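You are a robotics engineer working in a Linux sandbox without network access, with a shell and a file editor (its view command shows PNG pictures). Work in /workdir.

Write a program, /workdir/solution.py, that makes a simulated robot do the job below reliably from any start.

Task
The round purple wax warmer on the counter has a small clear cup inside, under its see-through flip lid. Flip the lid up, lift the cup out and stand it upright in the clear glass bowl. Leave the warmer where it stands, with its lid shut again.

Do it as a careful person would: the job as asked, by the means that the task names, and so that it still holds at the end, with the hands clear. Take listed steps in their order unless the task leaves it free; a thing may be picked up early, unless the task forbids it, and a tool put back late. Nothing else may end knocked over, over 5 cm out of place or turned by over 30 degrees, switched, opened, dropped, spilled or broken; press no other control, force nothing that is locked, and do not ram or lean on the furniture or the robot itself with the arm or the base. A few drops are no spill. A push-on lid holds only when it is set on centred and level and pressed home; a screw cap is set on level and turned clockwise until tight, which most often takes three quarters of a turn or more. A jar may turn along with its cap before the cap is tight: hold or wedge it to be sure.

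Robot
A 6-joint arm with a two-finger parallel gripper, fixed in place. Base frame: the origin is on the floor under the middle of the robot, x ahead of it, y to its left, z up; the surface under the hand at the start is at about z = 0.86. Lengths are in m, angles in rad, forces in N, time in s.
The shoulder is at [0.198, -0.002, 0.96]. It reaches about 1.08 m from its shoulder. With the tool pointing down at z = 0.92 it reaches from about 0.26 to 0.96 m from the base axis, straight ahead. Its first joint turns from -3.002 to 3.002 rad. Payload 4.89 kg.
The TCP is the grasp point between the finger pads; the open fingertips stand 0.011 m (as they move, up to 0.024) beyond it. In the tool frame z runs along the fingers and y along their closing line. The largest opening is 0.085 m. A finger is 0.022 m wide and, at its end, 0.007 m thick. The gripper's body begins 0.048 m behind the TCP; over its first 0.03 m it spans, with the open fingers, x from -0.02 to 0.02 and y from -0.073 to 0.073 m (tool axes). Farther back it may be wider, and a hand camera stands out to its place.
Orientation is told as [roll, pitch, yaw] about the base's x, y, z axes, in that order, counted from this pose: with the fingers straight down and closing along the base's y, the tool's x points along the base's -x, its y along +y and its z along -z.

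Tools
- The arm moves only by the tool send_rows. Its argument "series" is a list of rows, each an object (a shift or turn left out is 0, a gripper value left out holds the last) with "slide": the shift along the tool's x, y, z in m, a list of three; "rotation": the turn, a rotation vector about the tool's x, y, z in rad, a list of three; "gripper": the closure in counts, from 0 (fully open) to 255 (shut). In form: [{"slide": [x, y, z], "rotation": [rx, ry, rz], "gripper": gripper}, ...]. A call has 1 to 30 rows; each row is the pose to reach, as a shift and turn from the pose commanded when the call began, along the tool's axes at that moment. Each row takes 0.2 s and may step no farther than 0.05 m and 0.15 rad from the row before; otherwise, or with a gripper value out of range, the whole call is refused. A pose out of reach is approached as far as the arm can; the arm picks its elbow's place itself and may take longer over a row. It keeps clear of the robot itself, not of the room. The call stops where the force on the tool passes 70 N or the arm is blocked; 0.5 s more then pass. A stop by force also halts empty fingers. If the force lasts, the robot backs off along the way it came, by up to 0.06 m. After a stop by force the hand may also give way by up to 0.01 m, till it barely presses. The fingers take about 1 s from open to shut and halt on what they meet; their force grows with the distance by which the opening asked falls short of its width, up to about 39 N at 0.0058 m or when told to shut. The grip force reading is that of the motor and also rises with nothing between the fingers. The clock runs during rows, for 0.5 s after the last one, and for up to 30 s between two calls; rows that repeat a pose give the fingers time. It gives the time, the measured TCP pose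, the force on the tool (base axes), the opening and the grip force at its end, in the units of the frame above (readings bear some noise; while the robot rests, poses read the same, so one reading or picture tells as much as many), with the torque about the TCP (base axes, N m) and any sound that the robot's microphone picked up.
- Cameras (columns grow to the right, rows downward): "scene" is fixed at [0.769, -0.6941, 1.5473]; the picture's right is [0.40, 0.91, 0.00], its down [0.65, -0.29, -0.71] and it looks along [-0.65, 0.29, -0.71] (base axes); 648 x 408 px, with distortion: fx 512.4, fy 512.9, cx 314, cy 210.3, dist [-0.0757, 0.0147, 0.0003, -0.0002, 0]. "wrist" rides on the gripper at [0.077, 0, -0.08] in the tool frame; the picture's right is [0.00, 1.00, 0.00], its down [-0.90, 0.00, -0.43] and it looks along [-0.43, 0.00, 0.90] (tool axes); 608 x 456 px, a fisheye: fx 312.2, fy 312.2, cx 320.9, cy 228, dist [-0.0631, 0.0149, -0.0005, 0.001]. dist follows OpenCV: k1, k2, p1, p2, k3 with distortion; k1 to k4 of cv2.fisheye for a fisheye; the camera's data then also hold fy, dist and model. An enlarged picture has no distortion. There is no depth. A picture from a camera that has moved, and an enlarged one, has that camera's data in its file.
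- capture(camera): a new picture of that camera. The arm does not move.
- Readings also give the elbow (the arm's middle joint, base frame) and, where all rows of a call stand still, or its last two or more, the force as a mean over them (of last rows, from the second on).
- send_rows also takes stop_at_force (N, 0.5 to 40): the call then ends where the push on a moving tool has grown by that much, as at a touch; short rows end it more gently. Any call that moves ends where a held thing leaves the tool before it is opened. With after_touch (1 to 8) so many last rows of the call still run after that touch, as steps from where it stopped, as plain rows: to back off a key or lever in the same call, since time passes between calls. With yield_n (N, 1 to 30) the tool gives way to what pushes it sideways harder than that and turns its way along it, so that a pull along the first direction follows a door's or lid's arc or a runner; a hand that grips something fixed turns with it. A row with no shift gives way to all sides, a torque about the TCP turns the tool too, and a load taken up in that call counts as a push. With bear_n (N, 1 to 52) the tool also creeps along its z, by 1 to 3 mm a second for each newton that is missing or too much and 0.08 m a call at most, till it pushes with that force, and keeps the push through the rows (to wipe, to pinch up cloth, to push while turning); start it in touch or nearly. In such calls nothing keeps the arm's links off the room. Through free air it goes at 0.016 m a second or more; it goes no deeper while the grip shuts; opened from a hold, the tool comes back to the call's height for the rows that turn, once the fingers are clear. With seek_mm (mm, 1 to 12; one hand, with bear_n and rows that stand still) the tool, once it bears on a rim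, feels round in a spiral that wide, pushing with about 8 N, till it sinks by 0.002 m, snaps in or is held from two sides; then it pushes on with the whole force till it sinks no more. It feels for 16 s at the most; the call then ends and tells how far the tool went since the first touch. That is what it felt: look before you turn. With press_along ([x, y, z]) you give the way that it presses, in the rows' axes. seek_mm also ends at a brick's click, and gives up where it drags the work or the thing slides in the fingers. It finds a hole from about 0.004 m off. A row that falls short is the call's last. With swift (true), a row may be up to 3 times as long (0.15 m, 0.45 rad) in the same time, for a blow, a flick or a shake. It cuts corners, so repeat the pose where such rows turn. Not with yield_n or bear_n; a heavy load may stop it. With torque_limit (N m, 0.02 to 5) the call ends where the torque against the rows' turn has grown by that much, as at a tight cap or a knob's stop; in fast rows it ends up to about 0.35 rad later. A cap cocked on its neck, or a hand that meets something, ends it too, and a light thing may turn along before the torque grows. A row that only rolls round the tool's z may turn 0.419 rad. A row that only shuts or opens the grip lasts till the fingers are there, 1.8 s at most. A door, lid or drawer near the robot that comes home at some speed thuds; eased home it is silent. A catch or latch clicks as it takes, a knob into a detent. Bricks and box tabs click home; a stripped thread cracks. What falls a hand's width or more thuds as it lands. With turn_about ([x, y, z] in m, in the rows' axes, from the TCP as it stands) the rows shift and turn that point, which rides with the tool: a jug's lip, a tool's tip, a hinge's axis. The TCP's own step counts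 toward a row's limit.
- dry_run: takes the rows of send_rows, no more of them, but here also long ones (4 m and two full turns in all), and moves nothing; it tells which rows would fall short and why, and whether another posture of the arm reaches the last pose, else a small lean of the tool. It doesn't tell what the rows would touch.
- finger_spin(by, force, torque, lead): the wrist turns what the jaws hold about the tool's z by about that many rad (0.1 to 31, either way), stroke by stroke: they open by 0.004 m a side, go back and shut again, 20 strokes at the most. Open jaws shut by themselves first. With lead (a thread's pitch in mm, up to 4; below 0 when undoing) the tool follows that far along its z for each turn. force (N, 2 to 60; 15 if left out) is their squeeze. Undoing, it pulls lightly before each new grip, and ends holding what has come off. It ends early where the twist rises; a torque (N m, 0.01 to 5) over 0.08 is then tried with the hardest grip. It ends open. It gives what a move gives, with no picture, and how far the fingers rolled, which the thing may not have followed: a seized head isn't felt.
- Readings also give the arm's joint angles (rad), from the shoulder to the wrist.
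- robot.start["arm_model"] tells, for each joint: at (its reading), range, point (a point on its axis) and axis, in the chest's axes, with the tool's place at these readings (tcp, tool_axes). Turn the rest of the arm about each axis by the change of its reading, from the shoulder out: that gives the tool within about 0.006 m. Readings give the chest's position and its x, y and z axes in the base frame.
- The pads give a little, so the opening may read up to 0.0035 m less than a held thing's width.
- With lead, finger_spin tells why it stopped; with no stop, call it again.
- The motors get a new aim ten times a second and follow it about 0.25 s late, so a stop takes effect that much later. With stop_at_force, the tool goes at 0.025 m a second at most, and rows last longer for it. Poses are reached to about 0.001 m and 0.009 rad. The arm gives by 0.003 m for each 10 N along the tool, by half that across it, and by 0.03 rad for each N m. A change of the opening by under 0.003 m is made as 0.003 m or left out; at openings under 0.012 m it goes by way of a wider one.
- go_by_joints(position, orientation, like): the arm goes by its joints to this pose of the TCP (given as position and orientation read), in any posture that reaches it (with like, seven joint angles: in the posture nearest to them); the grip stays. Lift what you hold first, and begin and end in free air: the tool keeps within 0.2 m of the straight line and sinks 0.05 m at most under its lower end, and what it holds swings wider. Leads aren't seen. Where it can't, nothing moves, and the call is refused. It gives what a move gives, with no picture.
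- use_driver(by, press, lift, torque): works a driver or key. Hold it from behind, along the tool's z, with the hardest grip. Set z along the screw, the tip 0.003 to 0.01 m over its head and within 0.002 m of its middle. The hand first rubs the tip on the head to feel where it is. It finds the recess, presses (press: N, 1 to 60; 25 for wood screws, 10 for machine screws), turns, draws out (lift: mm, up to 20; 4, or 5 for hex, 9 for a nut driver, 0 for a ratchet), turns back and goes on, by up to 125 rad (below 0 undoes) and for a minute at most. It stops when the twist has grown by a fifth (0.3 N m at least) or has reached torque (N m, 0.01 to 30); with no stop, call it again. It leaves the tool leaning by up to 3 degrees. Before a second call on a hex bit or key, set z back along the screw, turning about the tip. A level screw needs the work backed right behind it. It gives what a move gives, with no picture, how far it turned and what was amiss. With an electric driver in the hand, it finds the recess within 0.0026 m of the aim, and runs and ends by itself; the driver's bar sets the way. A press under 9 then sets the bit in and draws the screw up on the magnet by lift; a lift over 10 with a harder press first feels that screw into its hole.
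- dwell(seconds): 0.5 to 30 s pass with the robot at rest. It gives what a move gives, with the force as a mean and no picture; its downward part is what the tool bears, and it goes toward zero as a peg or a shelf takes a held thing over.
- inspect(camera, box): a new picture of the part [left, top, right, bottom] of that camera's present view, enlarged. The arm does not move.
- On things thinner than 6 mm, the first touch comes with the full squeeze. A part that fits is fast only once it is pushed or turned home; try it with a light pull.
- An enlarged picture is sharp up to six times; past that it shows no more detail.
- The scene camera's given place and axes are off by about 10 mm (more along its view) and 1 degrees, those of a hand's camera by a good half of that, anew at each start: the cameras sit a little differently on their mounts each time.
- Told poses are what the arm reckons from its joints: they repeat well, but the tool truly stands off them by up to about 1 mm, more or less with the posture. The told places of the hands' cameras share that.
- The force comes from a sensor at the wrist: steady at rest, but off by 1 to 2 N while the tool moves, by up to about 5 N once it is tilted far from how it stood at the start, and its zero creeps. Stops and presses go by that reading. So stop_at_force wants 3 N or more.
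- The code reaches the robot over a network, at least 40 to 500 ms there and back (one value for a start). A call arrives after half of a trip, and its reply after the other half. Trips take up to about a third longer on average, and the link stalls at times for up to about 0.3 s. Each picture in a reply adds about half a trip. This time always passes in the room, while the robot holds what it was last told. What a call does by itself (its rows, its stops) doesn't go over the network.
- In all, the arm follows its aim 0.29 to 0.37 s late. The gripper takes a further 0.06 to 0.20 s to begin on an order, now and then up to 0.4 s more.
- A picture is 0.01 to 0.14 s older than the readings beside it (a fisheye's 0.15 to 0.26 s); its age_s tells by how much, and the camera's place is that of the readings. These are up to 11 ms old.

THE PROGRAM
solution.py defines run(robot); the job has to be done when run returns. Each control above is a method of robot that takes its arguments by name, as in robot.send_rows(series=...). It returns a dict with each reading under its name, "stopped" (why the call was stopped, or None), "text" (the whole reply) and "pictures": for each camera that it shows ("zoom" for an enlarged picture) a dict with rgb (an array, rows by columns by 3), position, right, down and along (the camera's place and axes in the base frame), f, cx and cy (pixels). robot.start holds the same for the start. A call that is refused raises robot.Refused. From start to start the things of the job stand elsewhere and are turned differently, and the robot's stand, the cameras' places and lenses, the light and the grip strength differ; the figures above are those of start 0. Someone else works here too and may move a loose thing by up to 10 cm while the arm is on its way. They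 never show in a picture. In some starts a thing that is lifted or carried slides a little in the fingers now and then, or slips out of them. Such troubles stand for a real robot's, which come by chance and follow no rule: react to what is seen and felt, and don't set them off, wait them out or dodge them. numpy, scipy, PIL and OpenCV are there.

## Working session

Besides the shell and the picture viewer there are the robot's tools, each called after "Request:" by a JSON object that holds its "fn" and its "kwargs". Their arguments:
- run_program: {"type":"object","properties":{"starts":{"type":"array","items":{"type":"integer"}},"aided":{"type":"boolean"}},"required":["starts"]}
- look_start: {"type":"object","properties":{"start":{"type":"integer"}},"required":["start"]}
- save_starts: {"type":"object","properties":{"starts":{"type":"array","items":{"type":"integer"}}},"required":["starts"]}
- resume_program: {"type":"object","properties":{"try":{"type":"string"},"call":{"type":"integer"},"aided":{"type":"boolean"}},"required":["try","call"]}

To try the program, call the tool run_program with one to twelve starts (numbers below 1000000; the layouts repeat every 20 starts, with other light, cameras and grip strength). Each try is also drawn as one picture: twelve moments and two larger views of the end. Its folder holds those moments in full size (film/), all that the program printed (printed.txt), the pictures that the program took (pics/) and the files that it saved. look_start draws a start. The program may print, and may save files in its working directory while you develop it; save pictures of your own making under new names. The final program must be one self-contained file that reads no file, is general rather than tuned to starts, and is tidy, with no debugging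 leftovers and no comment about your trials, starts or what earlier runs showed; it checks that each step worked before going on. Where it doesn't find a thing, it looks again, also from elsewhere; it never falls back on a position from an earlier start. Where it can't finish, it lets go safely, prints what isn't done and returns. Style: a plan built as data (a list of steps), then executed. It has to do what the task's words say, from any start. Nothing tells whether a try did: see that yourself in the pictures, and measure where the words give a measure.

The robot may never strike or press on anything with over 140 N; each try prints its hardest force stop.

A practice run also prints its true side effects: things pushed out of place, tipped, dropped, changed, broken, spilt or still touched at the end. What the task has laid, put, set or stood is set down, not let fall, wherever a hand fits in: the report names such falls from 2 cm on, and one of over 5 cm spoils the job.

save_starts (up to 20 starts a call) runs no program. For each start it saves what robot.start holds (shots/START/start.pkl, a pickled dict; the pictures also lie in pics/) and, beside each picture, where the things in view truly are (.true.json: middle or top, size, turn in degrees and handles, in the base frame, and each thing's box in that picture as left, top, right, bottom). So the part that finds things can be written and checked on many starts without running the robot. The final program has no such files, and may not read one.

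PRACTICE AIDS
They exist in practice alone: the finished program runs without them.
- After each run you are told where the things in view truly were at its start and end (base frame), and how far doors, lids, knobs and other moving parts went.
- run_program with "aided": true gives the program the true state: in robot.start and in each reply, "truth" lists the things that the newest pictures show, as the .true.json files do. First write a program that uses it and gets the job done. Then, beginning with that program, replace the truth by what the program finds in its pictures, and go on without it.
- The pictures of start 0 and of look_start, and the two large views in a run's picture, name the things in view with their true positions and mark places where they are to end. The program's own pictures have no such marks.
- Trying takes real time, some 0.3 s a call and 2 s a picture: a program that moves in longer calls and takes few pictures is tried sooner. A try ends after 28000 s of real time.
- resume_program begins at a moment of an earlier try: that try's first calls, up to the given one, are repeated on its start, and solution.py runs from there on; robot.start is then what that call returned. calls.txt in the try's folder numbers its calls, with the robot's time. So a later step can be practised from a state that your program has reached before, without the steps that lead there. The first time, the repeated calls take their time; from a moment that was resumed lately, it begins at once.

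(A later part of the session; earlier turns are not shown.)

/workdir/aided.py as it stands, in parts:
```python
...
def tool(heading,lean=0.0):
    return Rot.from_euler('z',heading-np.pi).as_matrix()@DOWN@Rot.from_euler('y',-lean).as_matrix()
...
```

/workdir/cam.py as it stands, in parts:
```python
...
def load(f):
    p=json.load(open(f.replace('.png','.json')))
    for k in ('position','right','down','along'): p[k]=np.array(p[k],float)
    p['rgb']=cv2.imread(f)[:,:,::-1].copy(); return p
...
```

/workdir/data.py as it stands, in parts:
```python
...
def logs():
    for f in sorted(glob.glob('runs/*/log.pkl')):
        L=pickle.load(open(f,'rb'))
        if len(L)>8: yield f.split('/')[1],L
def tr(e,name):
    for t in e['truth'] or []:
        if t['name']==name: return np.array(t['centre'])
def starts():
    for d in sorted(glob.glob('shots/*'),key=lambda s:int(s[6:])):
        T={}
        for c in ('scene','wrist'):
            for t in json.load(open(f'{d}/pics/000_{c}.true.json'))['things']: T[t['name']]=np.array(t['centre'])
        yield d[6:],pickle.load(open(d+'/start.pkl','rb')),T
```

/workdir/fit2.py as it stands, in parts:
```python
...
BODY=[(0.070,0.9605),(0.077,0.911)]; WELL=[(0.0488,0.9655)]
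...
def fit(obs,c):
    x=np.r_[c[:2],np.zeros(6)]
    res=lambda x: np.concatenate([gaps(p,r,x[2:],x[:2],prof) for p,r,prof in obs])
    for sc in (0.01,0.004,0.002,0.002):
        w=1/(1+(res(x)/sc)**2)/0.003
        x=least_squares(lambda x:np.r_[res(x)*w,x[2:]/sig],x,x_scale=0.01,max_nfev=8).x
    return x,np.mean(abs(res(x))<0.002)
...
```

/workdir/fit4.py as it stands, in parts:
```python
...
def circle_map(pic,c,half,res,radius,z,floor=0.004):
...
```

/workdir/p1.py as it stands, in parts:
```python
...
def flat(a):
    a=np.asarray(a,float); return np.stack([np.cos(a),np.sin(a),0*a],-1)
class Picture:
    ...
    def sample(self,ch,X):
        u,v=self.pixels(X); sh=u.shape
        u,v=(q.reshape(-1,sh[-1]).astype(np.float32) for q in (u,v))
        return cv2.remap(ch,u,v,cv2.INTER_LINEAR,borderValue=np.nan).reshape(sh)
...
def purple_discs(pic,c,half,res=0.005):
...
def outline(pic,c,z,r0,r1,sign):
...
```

```bash
cd /workdir && cat p1.py fit2.py fit4.py data.py kin.py mont.py
```

```text
import numpy as np, cv2
from scipy.optimize import least_squares
from scipy.spatial.transform import Rotation as Rot
UP=np.array([0,0,1.]); COUNTER=0.86
def flat(a):
    a=np.asarray(a,float); return np.stack([np.cos(a),np.sin(a),0*a],-1)
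class Picture:
    def __init__(self,data,mount=np.zeros(6)):
        self.data=data; self.mount=mount
        rgb=cv2.GaussianBlur(data['rgb'].astype(np.float32),(0,0),0.8)
        r,g,b=cv2.split(np.log(rgb+6))
        self.light=(r+g+b)/3
        self.grey=b-r
        self.purple=np.minimum(r+b-2*g,b-r+0.4)
    def place(self,mount=None):
        m=self.mount if mount is None else mount
        A=np.column_stack([self.data[k] for k in('right','down','along')])
        return self.data['position']+A@m[:3],A@Rot.from_rotvec(m[3:]).as_matrix()
    def pixels(self,X):
        d=self.data; o,A=self.place(); x,y,z=np.moveaxis((X-o)@A,-1,0)
        r=np.hypot(x,y)+1e-9; t=np.arctan2(r,z); k=d['dist']
        if d['model']=='fisheye':
            s=t*np.polyval([k[3],k[2],k[1],k[0],1],t*t); ok=t<1.05
        else:
            s=np.tan(np.minimum(t,0.9)); s=s*np.polyval([k[4],k[1],k[0],1],s*s); ok=t<0.9
        return np.where(ok,d['cx']+d['f']*s*x/r,-9),d['cy']+d['fy']*s*y/r
    def sample(self,ch,X):
        u,v=self.pixels(X); sh=u.shape
        u,v=(q.reshape(-1,sh[-1]).astype(np.float32) for q in (u,v))
        return cv2.remap(ch,u,v,cv2.INTER_LINEAR,borderValue=np.nan).reshape(sh)
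def grid(c,half,res,z):
    g=np.arange(-round(half/res),round(half/res)+1)*res
    return np.stack(np.broadcast_arrays(c[0]+g[None,:],c[1]+g[:,None],z),-1)
def purple_discs(pic,c,half,res=0.005):
    X=grid(c,half,res,0.96); v=pic.sample(pic.purple,X)
    v=np.nan_to_num(np.clip(v/0.1,0,1))*(np.nan_to_num(pic.sample(pic.light,X))>np.median(pic.light)-0.5)
    r=np.linalg.norm(grid((0,0),0.12,res,0),axis=-1)
    k=(r<0.072)/np.sum(r<0.072)-0.7*((r>0.085)&(r<0.12))/np.sum((r>0.085)&(r<0.12))
    s=cv2.filter2D(v.astype(np.float32),-1,k.astype(np.float32),borderType=cv2.BORDER_CONSTANT)
    out=[]
    for _ in range(3):
        i=np.unravel_index(s.argmax(),s.shape); out.append((float(s[i]),X[i]))
        s[np.linalg.norm(X-X[i],axis=-1)<0.15]=-1
    return out
def outline(pic,c,z,r0,r1,sign):
    r=np.arange(r0,r1,0.0004); d=flat(np.linspace(0,2*np.pi,90,endpoint=False))
    v=pic.sample(pic.purple,np.array([c[0],c[1],z])+d[:,None]*r[:,None])
    v=np.clip(v,-0.15,0.25)
    k=np.arange(-10,11); k=sign*k*np.exp(-k*k/18.); k/=k.clip(0).sum()
    g=cv2.filter2D(np.nan_to_num(v),-1,k[None].astype(np.float32),borderType=cv2.BORDER_REPLICATE)
    i=g.argmax(1); ok=(g.max(1)>0.05)&~np.isnan(v).any(1)
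    X=np.array([c[0],c[1],z])+d*r[i,None]
    o,A=pic.place()
    return (X[ok]-o)@A
def gaps(pic,rays,mount,c,profile):
    o,A=pic.place(mount); d=rays@A.T
    return np.max([r-np.linalg.norm(o[:2]+d[:,:2]*((z-o[2])/d[:,2:])-c[:2],axis=1) for r,z in profile],0)
from p1 import *; from data import *
BODY=[(0.070,0.9605),(0.077,0.911)]; WELL=[(0.0488,0.9655)]
sig=np.array([.004]*3+[.008]*3)
def fit(obs,c):
    x=np.r_[c[:2],np.zeros(6)]
    res=lambda x: np.concatenate([gaps(p,r,x[2:],x[:2],prof) for p,r,prof in obs])
    for sc in (0.01,0.004,0.002,0.002):
        w=1/(1+(res(x)/sc)**2)/0.003
        x=least_squares(lambda x:np.r_[res(x)*w,x[2:]/sig],x,x_scale=0.01,max_nfev=8).x
    return x,np.mean(abs(res(x))<0.002)
for n,L in logs():
    V=[e for e in L if e['tag']=='warmer']; C=tr(V[0],'dose cup'); obs=[]
    for e in V:
        p=Picture(e['pic']); s,c=purple_discs(p,C,0.15)[0]
        obs.append((p,outline(p,c,0.955,0.055,0.095,-1),BODY))
    x,q=fit(obs,c)
    for p,_,_ in obs: p.mount=x[2:]
    a=np.radians(np.arange(360.)); X=np.r_[x[:2],0.971]+flat(a)[:,None]*np.linspace(0.078,0.084,5)[:,None]
    v=np.min([p.sample(p.purple,X).mean(1) for p,_,_ in obs],0)
    w=np.clip((v-0.04)/0.04,0,1); z=(w*np.exp(1j*a)).sum()
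    for t in('open','well'):
        e=[e for e in L if e['tag']==t][0]; p=Picture(e['pic']); obs+=[(p,outline(p,C,0.965,0.035,0.062,1),WELL)]
    y,q2=fit(obs,c)
    print(n,((x[:2]-C[:2])*1000).round(1),(x[2:]*1000).round(1),round(q,2),'tab %.1f w%.1f'%(np.degrees(np.angle(z)),abs(z)),((y[:2]-C[:2])*1000).round(1),round(q2,2))
print(np.array([p.sample(p.purple,X).mean(1)[70:112:3] for p,_,_ in obs]).round(2))
exec(open('fit2.py').read().split('for n,L in logs')[0])
import time
def circle_map(pic,c,half,res,radius,z,floor=0.004):
    n=int(radius/res)+4; X=grid(c,round(half/res)*res+n*res,res,z)
    T=0; E=0; G=[]
    for ch,w in ((pic.light,1),(pic.grey,1)):
        v=cv2.GaussianBlur(pic.sample(ch,X),(0,0),0.8)
        gy,gx=np.gradient(v); g=np.nan_to_num(gx+1j*gy)*w; T=T+g*g; E=E+abs(g)**2; G.append(g)
    sm=lambda a: cv2.GaussianBlur(a.astype(np.float32),(0,0),0.8)
    den=sm(E)+floor**2
    k=grid((0,0),n*res,res,0); r=np.linalg.norm(k,axis=-1); a=np.arctan2(k[...,1],k[...,0])
    ring=np.exp(-0.5*((r-radius)/res/0.7)**2); ring/=ring.sum()
    f=lambda im,kk: cv2.filter2D(im.astype(np.float32),-1,(ring*kk).astype(np.float32))[n:-n,n:-n]
    s=f(sm(T.real)/den,np.cos(2*a))+f(sm(T.imag)/den,np.sin(2*a))
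    u=G[1]/np.sqrt(abs(G[1])**2+(2*floor)**2)
    t=-f(u.real,np.cos(a))-f(u.imag,np.sin(a))
    return s,t,X[n:-n,n:-n]
def peaks(s,X,sep):
    s=s.copy(); i=np.unravel_index(s.argmax(),s.shape); a=(s[i],X[i]); s[np.linalg.norm(X-X[i],axis=-1)<sep]=-1
    return a[0],a[1],s.max()
def cup(p,c,half,z):
    a,_,X=circle_map(p,c,half,0.0006,0.0232,z+0.04); b,_,_=circle_map(p,c,half,0.0006,0.016,z+0.002)
    return peaks(0.6*a+0.4*b,X,0.005)
def bowl(p,c,half):
    a,t,X=circle_map(p,c,half,0.0015,0.057,0.911)
    return peaks((a+t)/2,X,0.03)
if __name__=='__main__':
  for n,L in logs():
    V=[e for e in L if e['tag']=='warmer']; C=tr(V[0],'dose cup'); obs=[]
    for e in V:
        p=Picture(e['pic']); s,c=purple_discs(p,C,0.15)[0]
        obs.append((p,outline(p,c,0.955,0.055,0.095,-1),BODY))
    x,q=fit(obs,c); D={e['tag']:e for e in L}; P=lambda t:Picture(D[t]['pic'],x[2:])
    B=tr(D['bowl'],'glass blending bowl'); K=tr(D['placed'],'dose cup')
    fm=lambda r,T:'%.2f/%.2f(%.0f)'%(r[0],r[2],np.linalg.norm((r[1]-T)[:2])*1000)
    t0=time.time()
    print(n,'cup',*[fm(cup(P(t),C,0.026,0.914),C) for t in('open','well','above')],'inbowl',fm(cup(P('placed'),B,0.03,0.865),K),'none',fm(cup(P('bowl'),B,0.03,0.865),K)[:4],
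      'bowl',*[fm(bowl(P(t),B,0.3),B) for t in('survey','front','bowl','bowl2','placed')],'%.1f'%(time.time()-t0))
import pickle,glob,json,numpy as np
def logs():
    for f in sorted(glob.glob('runs/*/log.pkl')):
        L=pickle.load(open(f,'rb'))
        if len(L)>8: yield f.split('/')[1],L
def tr(e,name):
    for t in e['truth'] or []:
        if t['name']==name: return np.array(t['centre'])
def starts():
    for d in sorted(glob.glob('shots/*'),key=lambda s:int(s[6:])):
        T={}
        for c in ('scene','wrist'):
            for t in json.load(open(f'{d}/pics/000_{c}.true.json'))['things']: T[t['name']]=np.array(t['centre'])
        yield d[6:],pickle.load(open(d+'/start.pkl','rb')),T
import pickle,numpy as np
from scipy.spatial.transform import Rotation as Rot
from scipy.optimize import least_squares
M=pickle.load(open('shots/0/start.pkl','rb'))['arm_model']
def fk(q):
    R=np.eye(3);t=np.zeros(3);pts=[]
    for a,p,q0,qq in zip(M['axis'],M['point'],M['at'],q):
        a=np.array(a);p=np.array(p); pts.append(R@p+t+[0,0,.96])
        if not a.any(): continue
        Q=Rot.from_rotvec(a/np.linalg.norm(a)*(qq-q0)).as_matrix()
        t=t+R@(p-Q@p);R=R@Q
    return R@M['tcp']+t+[0,0,.96],R@np.array(M['tool_axes']).T,pts
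def ik(p,R,q0=(-1.2,.5,1.0,1.5,1.57,.3)):
    rg=np.delete(np.array(M['range']),2,0)
    def f(q):
        a,B,_=fk(np.insert(q,2,0)); return np.r_[a-p,.3*Rot.from_matrix(B@R.T).as_rotvec()]
    s=least_squares(f,q0,bounds=(rg[:,0],rg[:,1]),max_nfev=2000); return s.x,np.linalg.norm(s.fun)
import sys,cv2,numpy as np
out=sys.argv[1]; cols=int(sys.argv[2]); fs=sys.argv[3:]
ims=[cv2.imread(f) for f in fs]
h=max(i.shape[0] for i in ims); w=max(i.shape[1] for i in ims)
rows=(len(ims)+cols-1)//cols
M=np.zeros((rows*h,cols*w,3),np.uint8)
for k,(i,f) in enumerate(zip(ims,fs)):
    cv2.putText(i,f[-34:],(4,12),0,0.42,(0,255,0),1)
    M[k//cols*h:k//cols*h+i.shape[0],k%cols*w:k%cols*w+i.shape[1]]=i
cv2.imwrite(out,M)
```

```bash
cd /workdir && ls runs runs/* | head -80; cat shots/0/pics/000_scene.true.json | head -c 5000
```

```text
runs:
002_start1
003_start0
004_start0
005_start0
006_start0
007_start0
008_start0
008_start3
009_start1
009_start10
009_start11
009_start2
009_start4
009_start5
009_start6
009_start7
009_start8
009_start9
010_start9

runs/002_start1:
pics

runs/003_start0:
calls.txt
film
film.png
pics
printed.txt
solution.py

runs/004_start0:
calls.txt
film
film.png
pics
printed.txt
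solution.py

runs/005_start0:
calls.txt
film
film.png
pics
printed.txt
solution.py

runs/006_start0:
calls.txt
film
film.png
pics
printed.txt
solution.py

runs/007_start0:
calls.txt
film
film.png
pics
printed.txt
solution.py

runs/008_start0:
calls.txt
film
film.png
log.pkl
pics
printed.txt
solution.py

runs/008_start3:
calls.txt
film
film.png
log.pkl
pics
printed.txt
{"time_s": 0.0, "things": [{"name": "dose cup", "centre": [0.42, -0.67, 0.934], "size": [0.048, 0.046, 0.04], "yaw": 0.0, "tilt": 0, "foot_top_z": [0.914, 0.954], "box": [204, 344, 242, 387]}, {"name": "glass blending bowl", "centre": [0.27, -0.4, 0.885], "size": [0.116, 0.116, 0.051], "yaw": -169.0, "tilt": 0, "foot_top_z": [0.86, 0.911], "box": [320, 218, 389, 279]}, {"name": "wax warmer lid", "centre": [0.42, -0.669, 0.973], "handles": [[0.42, -0.594, 0.97]], "moves": "turns", "axis": [1.0, 0.0, 0.0], "pivot": [0.42, -0.736, 0.967], "now": -0.0, "shut_open": [0.0, 105.0], "box": [172, 315, 283, 402]}, {"name": "tumbler", "centre": [0.08, -0.44, 0.908], "size": [0.072, 0.068, 0.095], "yaw": 180.0, "tilt": 0, "foot_top_z": [0.86, 0.955], "box": [270, 150, 309, 210]}, {"name": "facial steamer switch", "centre": [0.19, -0.611, 0.886], "handles": [[0.19, -0.608, 0.884]], "moves": "turns", "axis": [1.0, 0.0, 0.0], "pivot": [0.19, -0.622, 0.89], "now": -0.0, "shut_open": [0.0, 44.0], "box": [217, 255, 227, 261]}, {"name": "facial steamer", "centre": [0.185, -0.69, 0.977], "size": [0.26, 0.14, 0.233], "yaw": -180.0, "tilt": 0, "foot_top_z": [0.86, 1.093], "box": [127, 142, 228, 344]}, {"name": "wax puck", "centre": [0.403, -0.495, 0.871], "size": [0.043, 0.043, 0.014], "yaw": -173.0, "tilt": 0, "foot_top_z": [0.864, 0.878], "box": [324, 325, 351, 351]}, {"name": "wax warmer dial", "centre": [0.42, -0.569, 0.888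], "handles": [[0.42, -0.566, 0.888]], "moves": "turns", "axis": [0.0, -1.0, 0.0], "pivot": [0.42, -0.58, 0.888], "now": 0.0, "shut_open": [0.0, 140.0], "box": [292, 350, 303, 366]}, {"name": "makeup sponge", "centre": [-0.04, -0.42, 0.882], "corners": [[-0.049, -0.402, 0.882], [-0.056, -0.432, 0.878], [-0.031, -0.438, 0.882], [-0.024, -0.408, 0.878]], "top_z": 0.912, "box": [269, 142, 286, 162]}, {"name": "wax puck", "centre": [0.419, -0.448, 0.871], "size": [0.043, 0.043, 0.014], "yaw": -173.0, "tilt": 0, "foot_top_z": [0.864, 0.878], "box": [355, 322, 383, 349]}, {"name": "brush drying rack", "centre": [-0.06, -0.6, 0.932], "size": [0.1, 0.2, 0.144], "yaw": 180.0, "tilt": 0, "foot_top_z": [0.86, 1.004], "box": [125, 97, 247, 199]}, {"name": "wax puck dish", "centre": [0.425, -0.47, 0.867], "size": [0.115, 0.105, 0.014], "yaw": -173.0, "tilt": 0, "foot_top_z": [0.86, 0.874], "box": [312, 303, 407, 380]}, {"name": "wax warmer", "centre": [0.42, -0.664, 0.912], "size": [0.156, 0.168, 0.105], "yaw": -180.0, "tilt": 0, "foot_top_z": [0.86, 0.965], "box": [167, 313, 299, 430]}, {"name": "wax puck", "centre": [0.454, -0.487, 0.871], "size": [0.043, 0.043, 0.014], "yaw": -173.0, "tilt": 0, "foot_top_z": [0.864, 0.878], "box": [342, 350, 372, 377]}, {"name": "makeup sponge", "centre": [-0.09, -0.42, 0.882], "corners": [[-0.099, -0.402, 0.882], [-0.106, -0.432, 0.878], [-0.081, -0.438, 0.882], [-0.074, -0.408, 0.878]], "top_z": 0.912, "box": [260, 129, 280, 153]}, {"name": "facial steamer plug", "centre": [0.34, -0.861, 1.03], "size": [0.03, 0.034, 0.032], "yaw": -180.0, "tilt": 90, "foot_top_z": [1.013, 1.047], "box": [33, 311, 62, 347]}]}
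```

View /workdir/start0/pics/000_scene.png

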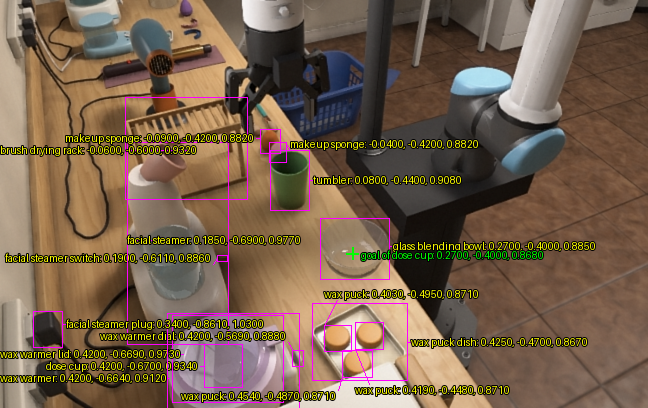

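```bash
cd /workdir && cat > showlog.py <<'E'
import sys,pickle,cv2,numpy as np
# showlog.py out cols scale run:tag[:idx] ...
out=sys.argv[1]; cols=int(sys.argv[2]); sc=float(sys.argv[3]); ims=[]
for a in sys.argv[4:]:
    run,*rest=a.split(':'); L=pickle.load(open(f'runs/{run}/log.pkl','rb'))
    for k,e in enumerate(L):
        if not rest or e['tag'] in rest or str(k) in rest:
            im=cv2.resize(e['pic']['rgb'][...,::-1].copy(),(int(608*sc),int(456*sc)),interpolation=cv2.INTER_AREA)
            cv2.putText(im,f"{run} {k} {e['tag']}",(4,12),0,0.42,(0,255,0),1); ims.append(im)
h,w=ims[0].shape[:2]; rows=(len(ims)+cols-1)//cols; M=np.zeros((rows*h,cols*w,3),np.uint8)
for k,i in enumerate(ims): M[k//cols*h:k//cols*h+h,k%cols*w:k%cols*w+w]=i
cv2.imwrite(out,M)
E
python showlog.py m.png 4 0.75 009_start2
```

```text
(no output)
```

View /workdir/m.png

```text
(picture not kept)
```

```bash
cd /workdir && python showlog.py m.png 5 0.6 $(for r in 008_start0 008_start3 009_start1 009_start4 009_start5 009_start6 009_start7 009_start8; do echo $r:survey:bowl:placed; done | head -8) && python fit4.py
```

```text
008_start0 cup 0.79/0.63(2) 0.86/0.58(1) 0.71/0.40(4) inbowl 0.80/0.48(1) none 0.31 bowl 0.94/0.53(2) 0.65/0.46(269) 0.94/0.83(2) 0.72/0.61(3) 0.94/0.52(2) 0.6
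008_start3 cup 0.78/0.51(1) 0.77/0.46(1) 0.77/0.34(1) inbowl 0.69/0.41(1) none 0.30 bowl 0.95/0.55(3) 0.63/0.47(4) 0.93/0.54(0) 0.75/0.66(0) 0.94/0.45(0) 0.6
009_start1 cup 0.44/0.42(8) 0.58/0.43(2) 0.51/0.39(2) inbowl 0.70/0.43(1) none 0.27 bowl 0.83/0.57(2) 0.87/0.56(2) 0.90/0.63(2) 0.67/0.46(2) 0.89/0.47(2) 0.6
009_start2 cup 0.44/0.43(4) 0.43/0.36(0) 0.49/0.39(1) inbowl 0.73/0.46(1) none 0.26 bowl 0.64/0.61(0) 0.59/0.48(305) 0.78/0.61(156) 0.59/0.59(223) 0.59/0.43(2) 0.6
009_start4 cup 0.67/0.51(2) 0.45/0.38(2) 0.55/0.42(1) inbowl 0.65/0.40(1) none 0.24 bowl 0.90/0.55(2) 0.70/0.44(5) 0.93/0.53(2) 0.67/0.54(2) 0.89/0.50(2) 0.6
009_start5 cup 0.45/0.40(4) 0.55/0.47(2) 0.58/0.44(1) inbowl 0.72/0.45(1) none 0.24 bowl 0.80/0.59(2) 0.77/0.52(2) 0.84/0.61(2) 0.65/0.51(2) 0.88/0.48(2) 0.5
009_start6 cup 0.79/0.54(3) 0.73/0.54(4) 0.63/0.42(1) inbowl 0.55/0.39(2) none 0.31 bowl 0.93/0.54(3) 0.59/0.53(8) 0.94/0.59(2) 0.69/0.47(2) 0.92/0.45(2) 0.5
009_start7 cup 0.83/0.56(2) 0.83/0.56(1) 0.74/0.41(1) inbowl 0.77/0.38(2) none 0.31 bowl 0.91/0.55(2) 0.88/0.68(2) 0.93/0.67(0) 0.75/0.52(0) 0.94/0.47(0) 0.5
009_start8 cup 0.74/0.46(2) 0.70/0.53(1) 0.69/0.36(1) inbowl 0.72/0.47(4) none 0.27 bowl 0.96/0.53(2) 0.93/0.57(3) 0.97/0.72(2) 0.74/0.60(2) 0.96/0.50(2) 0.6
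```

View /workdir/m.png

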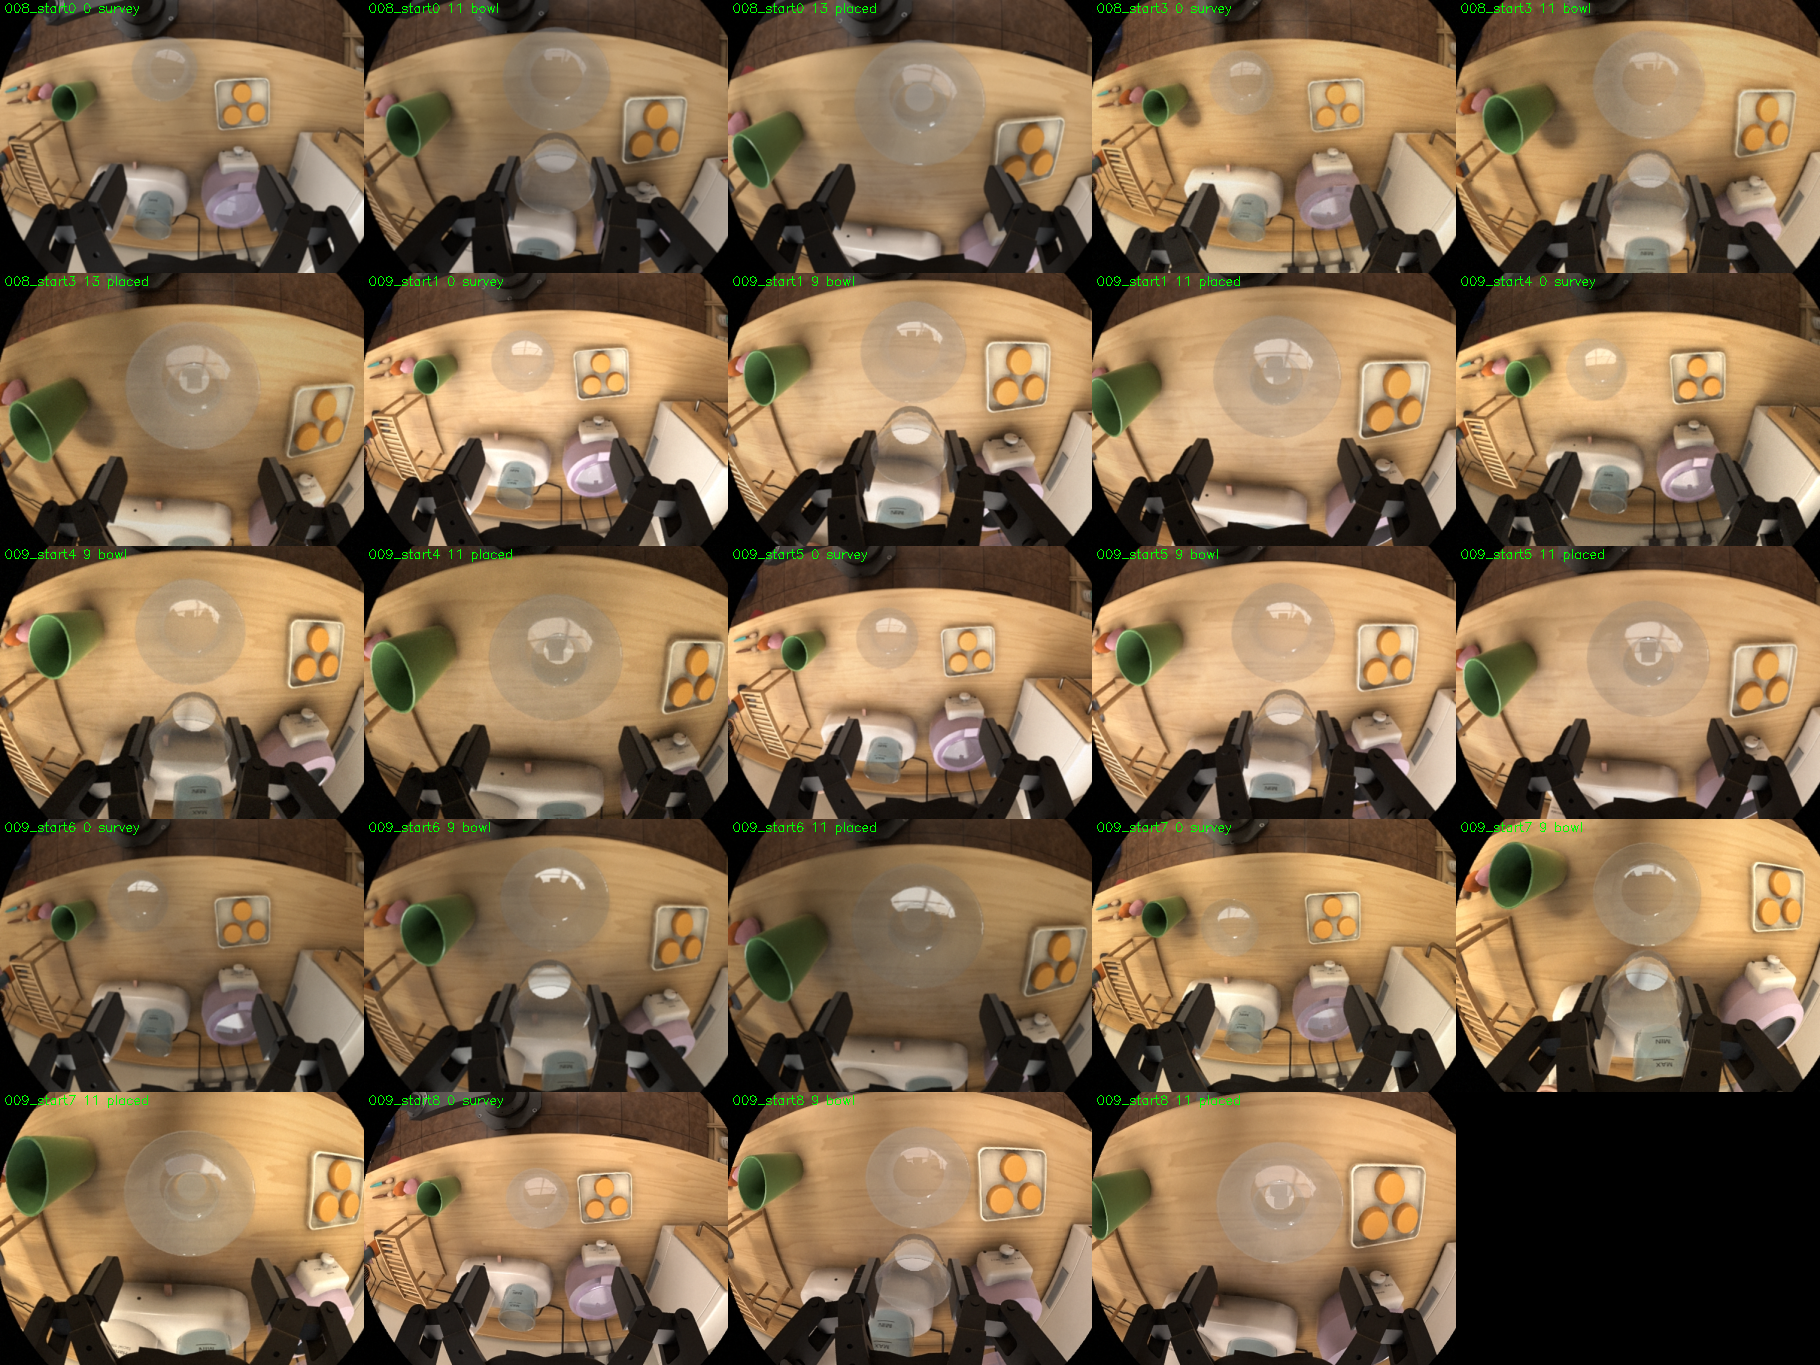

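```bash
cd /workdir && cat > fit5.py <<'E'
exec(open('fit4.py').read().split("if __name__")[0])
def npeaks(s,X,sep,n):
    s=s.copy(); out=[]
    for _ in range(n):
        i=np.unravel_index(s.argmax(),s.shape); out.append((s[i],X[i])); s[np.linalg.norm(X-X[i],axis=-1)<sep]=-1
    return out
def roundness(p,c,radius,band,tol):
    d=flat(np.linspace(0,2*np.pi,360,endpoint=False)); res=band/24
    r=radius+res*np.arange(-30,31)
    X=c+d[:,None]*r[:,None]
    k=np.arange(-6,7); k=(k*np.exp(-k*k/12.))[None].astype(np.float32); k/=k.clip(0).sum()
    g=0
    for ch in (p.light,p.grey):
        v=p.sample(ch,X).reshape(60,6,-1).mean(1)
        g=g+cv2.filter2D(v,-1,k)[:,6:-6]**2
    seen=~np.isnan(g).any(1); g=np.nan_to_num(g)
    e=r[6:-6][g.argmax(1)]-radius
    d=d.reshape(60,6,3).mean(1); A=np.c_[d[:,:2],np.ones(60)]; x=np.zeros(3)
    for sc in (3,2,1,1):
        w=seen/(1+((e-A@x)/(sc*tol))**2)
        x=np.linalg.lstsq(np.r_[A*w[:,None],np.diag([.3,.3,1])],np.r_[e*w,0,0,0],rcond=None)[0]
    return np.mean(seen&(abs(e-A@x)<tol)),c+[x[0],x[1],0],x[2],np.median(np.sqrt(g.max(1)))
def bowl2(p,c,half):
    a,t,X=circle_map(p,c,half,0.0015,0.057,0.911)
    return sorted([roundness(p,q,0.057,0.009,0.001)+(s,) for s,q in npeaks((a+t)/2,X,0.02,6)],key=lambda r:-r[0])
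if __name__=='__main__':
  for n,L in logs():
    V=[e for e in L if e['tag']=='warmer']; C=tr(V[0],'dose cup'); obs=[]
    for e in V:
        p=Picture(e['pic']); s,c=purple_discs(p,C,0.15)[0]
        obs.append((p,outline(p,c,0.955,0.055,0.095,-1),BODY))
    x,q=fit(obs,c); D={e['tag']:e for e in L}; P=lambda t:Picture(D[t]['pic'],x[2:])
    B=tr(D['bowl'],'glass blending bowl'); out=[]
    for t in('survey','front','bowl','bowl2','placed'):
        r=bowl2(P(t),B,0.3); out.append('%.2f/%.2f(%.0f r%.1f c%.2f)'%(r[0][0],r[1][0],np.linalg.norm((r[0][1]-B)[:2])*1000,r[0][2]*1000,r[0][3]))
    print(n,*out)
E
python fit5.py; python - <<'E'
from data import *
for n,s,T in starts():
    if int(n)<20: print(n,np.round(s['position'],2),np.round(s['orientation'],2),np.round(s['joint angles'],2),T['dose cup'][:2],T.get('glass blending bowl',np.zeros(3))[:2])
E
```

```text
008_start0 0.83/0.22(2 r0.4 c0.09) 0.45/0.30(7 r0.5 c0.05) 0.87/0.28(2 r-0.0 c0.13) 0.72/0.23(3 r-0.3 c0.16) 0.90/0.23(2 r-0.4 c0.15)
008_start3 1.00/0.23(2 r0.5 c0.10) 0.48/0.37(295 r1.6 c0.22) 0.93/0.30(0 r0.4 c0.15) 0.87/0.22(0 r0.1 c0.18) 1.00/0.28(0 r0.2 c0.18)
009_start1 0.95/0.22(2 r0.4 c0.06) 0.78/0.25(1 r0.4 c0.09) 0.92/0.33(2 r0.1 c0.10) 0.78/0.30(2 r0.2 c0.12) 1.00/0.20(2 r0.1 c0.09)
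009_start2 0.85/0.28(2 r0.2 c0.07) 0.37/0.27(306 r0.5 c0.25) 0.80/0.27(1 r0.1 c0.09) 0.80/0.23(1 r-0.0 c0.10) 0.88/0.25(1 r0.1 c0.09)
009_start4 0.98/0.22(1 r0.3 c0.06) 0.47/0.18(4 r0.0 c0.10) 0.95/0.23(1 r0.2 c0.10) 0.82/0.23(1 r0.1 c0.12) 1.00/0.20(1 r0.1 c0.09)
009_start5 0.97/0.27(2 r0.4 c0.06) 0.80/0.23(1 r0.4 c0.09) 0.95/0.25(2 r0.0 c0.08) 0.82/0.22(1 r-0.2 c0.10) 1.00/0.22(1 r-0.2 c0.08)
009_start6 0.98/0.22(4 r0.1 c0.06) 0.47/0.28(6 r-0.2 c0.11) 0.98/0.23(2 r0.2 c0.11) 0.82/0.25(1 r-0.2 c0.12) 0.98/0.22(2 r-0.1 c0.11)
009_start7 0.82/0.25(2 r0.6 c0.07) 0.75/0.40(2 r0.6 c0.13) 1.00/0.37(1 r0.8 c0.16) 0.85/0.27(1 r0.6 c0.19) 1.00/0.25(1 r0.6 c0.21)
009_start8 1.00/0.20(2 r0.9 c0.12) 1.00/0.28(3 r0.3 c0.10) 0.93/0.37(2 r0.5 c0.17) 0.72/0.22(1 r0.6 c0.17) 0.88/0.25(1 r0.5 c0.18)
0 [ 0.19 -0.49  1.13] [-0.  0.  0.] [-1.58 -0.01  0.    1.61  1.6   1.57 -1.58] [ 0.42 -0.67] [ 0.27 -0.4 ]
1 [ 0.31 -0.49  1.09] [0. 0. 0.] [-1.35  0.11  0.    1.61  1.71  1.57 -1.35] [ 0.37 -0.72] [ 0.218 -0.488]
2 [ 0.61 -0.15  1.11] [0. 0. 0.] [-0.5   0.15  0.    1.5   1.65  1.57 -0.5 ] [ 0.47 -0.67] [ 0.273 -0.411]
3 [ 0.06 -0.49  1.08] [0. 0. 0.] [-1.86 -0.04  0.    1.76  1.72  1.57 -1.86] [ 0.47 -0.77] [ 0.293 -0.519]
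4 [ 0.22 -0.52  1.1 ] [0. 0. 0.] [-1.52  0.08  0.    1.59  1.67  1.57 -1.52] [ 0.42 -0.72] [ 0.228 -0.496]
5 [ 0.33 -0.45  1.15] [0. 0. 0.] [-1.28  0.04  0.    1.51  1.55  1.57 -1.28] [ 0.47 -0.72] [ 0.31  -0.486]
6 [ 0.55 -0.13  1.16] [ 0. -0.  0.] [-0.54 -0.02  0.    1.55  1.53  1.57 -0.54] [ 0.47 -0.72] [ 0.272 -0.472]
7 [ 0.05 -0.48  1.1 ] [0. 0. 0.] [-1.87 -0.06  0.    1.74  1.68  1.57 -1.87] [ 0.42 -0.72] [ 0.219 -0.531]
8 [ 0.52 -0.2   1.14] [0. 0. 0.] [-0.68 -0.01  0.    1.58  1.57  1.57 -0.69] [ 0.42 -0.67] [ 0.287 -0.464]
9 [-0.2  -0.75  1.12] [0. 0. 0.] [-2.08  0.8   0.    0.51  1.31  1.57 -2.08] [ 0.42 -0.72] [ 0.204 -0.578]
10 [-0.23 -0.74  1.12] [0. 0. 0.] [-2.11  0.8   0.    0.5   1.31  1.57 -2.11] [ 0.37 -0.67] [ 0.147 -0.484]
11 [-0.21 -0.75  1.11] [ 0.  0. -0.] [-2.08  0.79  0.    0.53  1.32  1.57 -2.08] [ 0.42 -0.72] [ 0.234 -0.457]
12 [ 0.29 -0.33  1.07] [0. 0. 0.] [-1.31 -0.26  0.    1.98  1.73  1.57 -1.31] [ 0.42 -0.72] [ 0.261 -0.449]
13 [ 0.47 -0.2   1.07] [-0.  0.  0.] [-0.74 -0.11  0.    1.85  1.74  1.57 -0.74] [ 0.37 -0.67] [ 0.177 -0.475]
14 [ 0.35 -0.42  1.1 ] [ 0.  0. -0.] [-1.24  0.01  0.    1.67  1.68  1.57 -1.24] [ 0.37 -0.77] [ 0.161 -0.574]
15 [ 0.26 -0.35  1.14] [0. 0. 0.] [-1.39 -0.26  0.    1.81  1.56  1.57 -1.39] [ 0.42 -0.72] [ 0.198 -0.44 ]
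16 [ 0.28 -0.46  1.12] [0. 0. 0.] [-1.38  0.01  0.    1.61  1.63  1.57 -1.38] [ 0.37 -0.67] [ 0.141 -0.468]
17 [ 0.03 -0.54  1.11] [0. 0. 0.] [-1.88  0.07  0.    1.57  1.64  1.57 -1.88] [ 0.47 -0.72] [ 0.249 -0.569]
18 [ 0.53 -0.24  1.1 ] [0. 0. 0.] [-0.73  0.06  0.    1.64  1.69  1.57 -0.73] [ 0.42 -0.67] [ 0.228 -0.398]
19 [ 0.44 -0.36  1.07] [0. 0. 0.] [-1.02  0.06  0.    1.69  1.75  1.57 -1.02] [ 0.47 -0.67] [ 0.26  -0.517]
```

```bash
cd /workdir && cat base.py e2.py; cat runs/010_start9/printed.txt | head -30; cat runs/009_start9/printed.txt | tail -20
```

```text
import numpy as np, cv2, pickle
from scipy.spatial.transform import Rotation as Rot
DOWN=np.diag([-1.,1.,-1.])
def rot_of(o): return Rot.from_euler('xyz',o).as_matrix()@DOWN
def tool(yaw,lean=0.0):
    """yaw about base z; lean about the tool's y"""
    return Rot.from_euler('z',yaw).as_matrix()@DOWN@Rot.from_euler('y',lean).as_matrix()
class Arm:
    def __init__(s,robot):
        s.r=robot; s.last=robot.start; s.sync()
    def sync(s):
        s.p=np.array(s.last['position'],float); s.R=rot_of(s.last['orientation'])
    def path(s,poses,grip=None,step=0.04,turn=0.12,**kw):
        out=[];p,R=s.p,s.R
        for q,Q in poses:
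            q=np.array(q,float); Q=R if Q is None else Q
            rv=Rot.from_matrix(R.T@Q).as_rotvec()
            n=max(1,int(np.ceil(max(np.linalg.norm(q-p)/step,np.linalg.norm(rv)/turn))))
            for k in range(1,n+1): out.append((p+(q-p)*k/n,R@Rot.from_rotvec(rv*k/n).as_matrix()))
            p,R=q,Q
        for i in range(0,len(out),30):
            ch=out[i:i+30]
            rows=[dict(slide=(s.R.T@(q-s.p)).tolist(),rotation=Rot.from_matrix(s.R.T@Q).as_rotvec().tolist()) for q,Q in ch]
            if grip is not None: rows[0]['gripper']=int(grip)
            s.last=s.r.send_rows(series=rows,**kw)
            if s.last['stopped']:
                s.sync(); break
            s.p,s.R=ch[-1]
        return s.last
    def go(s,p,R=None,**kw): return s.path([(p,R)],**kw)
    def grip(s,g):
        s.last=s.r.send_rows(series=[dict(gripper=int(g))]); return s.last
def truth(r,name):
    for t in r.get('truth',[]):
        if t['name']==name: return t
def show(tag,r):
    extra=[l for l in r['text'].split('\n') if l.split(':')[0] not in ('clock','position','orientation','force','wrist_torque','opening','finger_force','joint angles','elbow','chest position','chest axes',"joints allow a turn about the tool's z of")]
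    print(tag,r.get('clock'),r.get('position'),'F',r.get('force'),r.get('opening'),r.get('finger_force'),r['stopped'],[e[:200] for e in extra],'lid',(truth(r,'wax warmer lid') or {}).get('now'),'W',(truth(r,'wax warmer') or {}).get('centre'),'cup',[(truth(r,'dose cup') or {}).get(k) for k in('centre','tilt')])
def run(robot):
    a=Arm(robot)
    r=a.go(a.p+[0,0,0.035]); print(r['text'])
    rows=[dict(slide=[-0.5,0.2,0],rotation=[0,0,1.57])]
    print(robot.dry_run(series=rows)['text'])
    r=a.go(a.p+[0.2,0.1,0]); print(r['text'])
clock: 1.0
position: [-0.2013, -0.7492, 1.1519]
orientation: [0.0, 0.0, 0.0]
force: [0.5, 0.5, 0.0]
wrist_torque: [-0.06, 0.08, -0.01]
opening: 0.0852
finger_force: 0.1
joint angles: [-2.077, 0.862, 0.0, 0.297, 1.159, 1.571, -2.077]
elbow: [-0.09, -0.286, 1.2369]
joints allow a turn about the tool's z of: [5.061, -0.873]
chest position: [0.0, -0.0001, 0.9599]
chest axes: [[1.0, 0.0, 0.0], [0.0, 1.0, 0.0], [0.0, 0.0, 1.0]]
would fall short: row 1 (row 1: the arm would meet the robot's body; short by 0.503 m and 1.466 rad; another posture of the arm reaches the last pose)
clock: 2.5
position: [-0.1754, -0.736, 1.1519]
orientation: [0.0, 0.0, 0.0]
force: [0.1, 0.1, 0.9]
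wrist_torque: [-0.01, 0.01, 0.01]
opening: 0.0852
finger_force: 0.1
joint angles: [-2.054, 0.747, 0.0, 0.506, 1.253, 1.571, -2.054]
elbow: [-0.068, -0.2589, 1.2721]
out of reach, approached as far as the arm can: row 1 (row 1: the arm would meet the robot's body; short by 0.008 m and 0.0 rad)
joints allow a turn about the tool's z of: [5.061, -0.873]
chest position: [0.0001, -0.0, 0.9599]
chest axes: [[1.0, 0.0, -0.0001], [0.0, 1.0, -0.0001], [0.0001, 0.0001, 1.0]]
Traceback (most recent call last):
  File "solution.py", line 71, in run
    try: job(a,robot)
         ~~~^^^^^^^^^
  File "solution.py", line 92, in job
    a.path([(arc(d,0.143)-hook,R) for d in np.linspace(0,102,26)]); a.show('open')
    ~~~~~~^^^^^^^^^^^^^^^^^^^^^^^^^^^^^^^^^^^^^^^^^^^^^^^^^^^^^^^^
  File "solution.py", line 52, in path
    s.last=s.r.send_rows(series=rows,**kw); s.note(s.last)
           ~~~~~~~~~~~~~^^^^^^^^^^^^^^^^^^
Refused: row 1 steps farther than a row can; nothing moved
```

```bash
cd /workdir && cat > post.py <<'E'
import pickle,numpy as np
from scipy.spatial.transform import Rotation as Rot
from aided import stretch,tool
def elbow(p,R):
    w=p-0.242*R[:,2]-[0.06,0,0.96]
    a=np.arctan2(w[1],w[0])-np.arcsin(0.127/np.hypot(w[0],w[1]))
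    out=np.array([np.cos(a),np.sin(a),0]); side=np.cross([0,0,1.],out)
    link=np.cross(R[:,2],side); link/=np.linalg.norm(link); v=w-0.1*link
    d=np.hypot(v@out,v[2]); th=np.arctan2(v[2],v@out)+np.arccos(np.clip((0.425**2+d*d-0.392**2)/(2*0.425*d),-1,1))
    e=np.array([0.06,0,0.96])+0.425*(np.cos(th)*out+np.sin(th)*np.array([0,0,1.]))+0.007*side
    return a,e,side,d
R=tool(np.pi)
def dist(p):
    a,e,s,d=elbow(np.array(p),R); P=np.array([-0.045,-0.185])
    return min(np.linalg.norm((e+s*t)[:2]-P) for t in np.linspace(0,0.13,14)),d
print(elbow(np.array([-0.1754, -0.736, 1.1519]),R),dist([-0.1754, -0.736, 1.1519]))
for p0 in ([-0.2013,-0.749,1.15],[-0.23,-0.74,1.15]):
  for dy in (0.05,0.02,0,-0.02):
    for z in (1.15,1.2,1.22):
        p1=np.array([p0[0]+0.35,p0[1]+dy,z]); D=np.array([dist(p0+(p1-p0)*t) for t in np.linspace(0,1,30)])
        print(p0,dy,z,D[:,0].min().round(3),D[:,1].max().round(3))
E
python post.py
```

```text
(np.float64(-2.045453121747565), array([-0.06637228, -0.26125406,  1.27056459]), array([ 0.88944963, -0.45703321,  0.        ]), np.float64(0.7917103390114848)) (np.float64(0.07919252094991705), np.float64(0.7917103390114848))
[-0.2013, -0.749, 1.15] 0.05 1.15 0.058 0.808
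[-0.2013, -0.749, 1.15] 0.05 1.2 0.062 0.808
[-0.2013, -0.749, 1.15] 0.05 1.22 0.064 0.808
[-0.2013, -0.749, 1.15] 0.02 1.15 0.069 0.808
[-0.2013, -0.749, 1.15] 0.02 1.2 0.074 0.808
[-0.2013, -0.749, 1.15] 0.02 1.22 0.077 0.808
[-0.2013, -0.749, 1.15] 0 1.15 0.077 0.808
[-0.2013, -0.749, 1.15] 0 1.2 0.083 0.808
[-0.2013, -0.749, 1.15] 0 1.22 0.087 0.816
[-0.2013, -0.749, 1.15] -0.02 1.15 0.085 0.808
[-0.2013, -0.749, 1.15] -0.02 1.2 0.092 0.82
[-0.2013, -0.749, 1.15] -0.02 1.22 0.096 0.832
[-0.23, -0.74, 1.15] 0.05 1.15 0.047 0.809
[-0.23, -0.74, 1.15] 0.05 1.2 0.051 0.809
[-0.23, -0.74, 1.15] 0.05 1.22 0.053 0.809
[-0.23, -0.74, 1.15] 0.02 1.15 0.058 0.809
[-0.23, -0.74, 1.15] 0.02 1.2 0.064 0.809
[-0.23, -0.74, 1.15] 0.02 1.22 0.067 0.809
[-0.23, -0.74, 1.15] 0 1.15 0.067 0.809
[-0.23, -0.74, 1.15] 0 1.2 0.074 0.809
[-0.23, -0.74, 1.15] 0 1.22 0.077 0.809
[-0.23, -0.74, 1.15] -0.02 1.15 0.076 0.809
[-0.23, -0.74, 1.15] -0.02 1.2 0.084 0.811
[-0.23, -0.74, 1.15] -0.02 1.22 0.088 0.823
```

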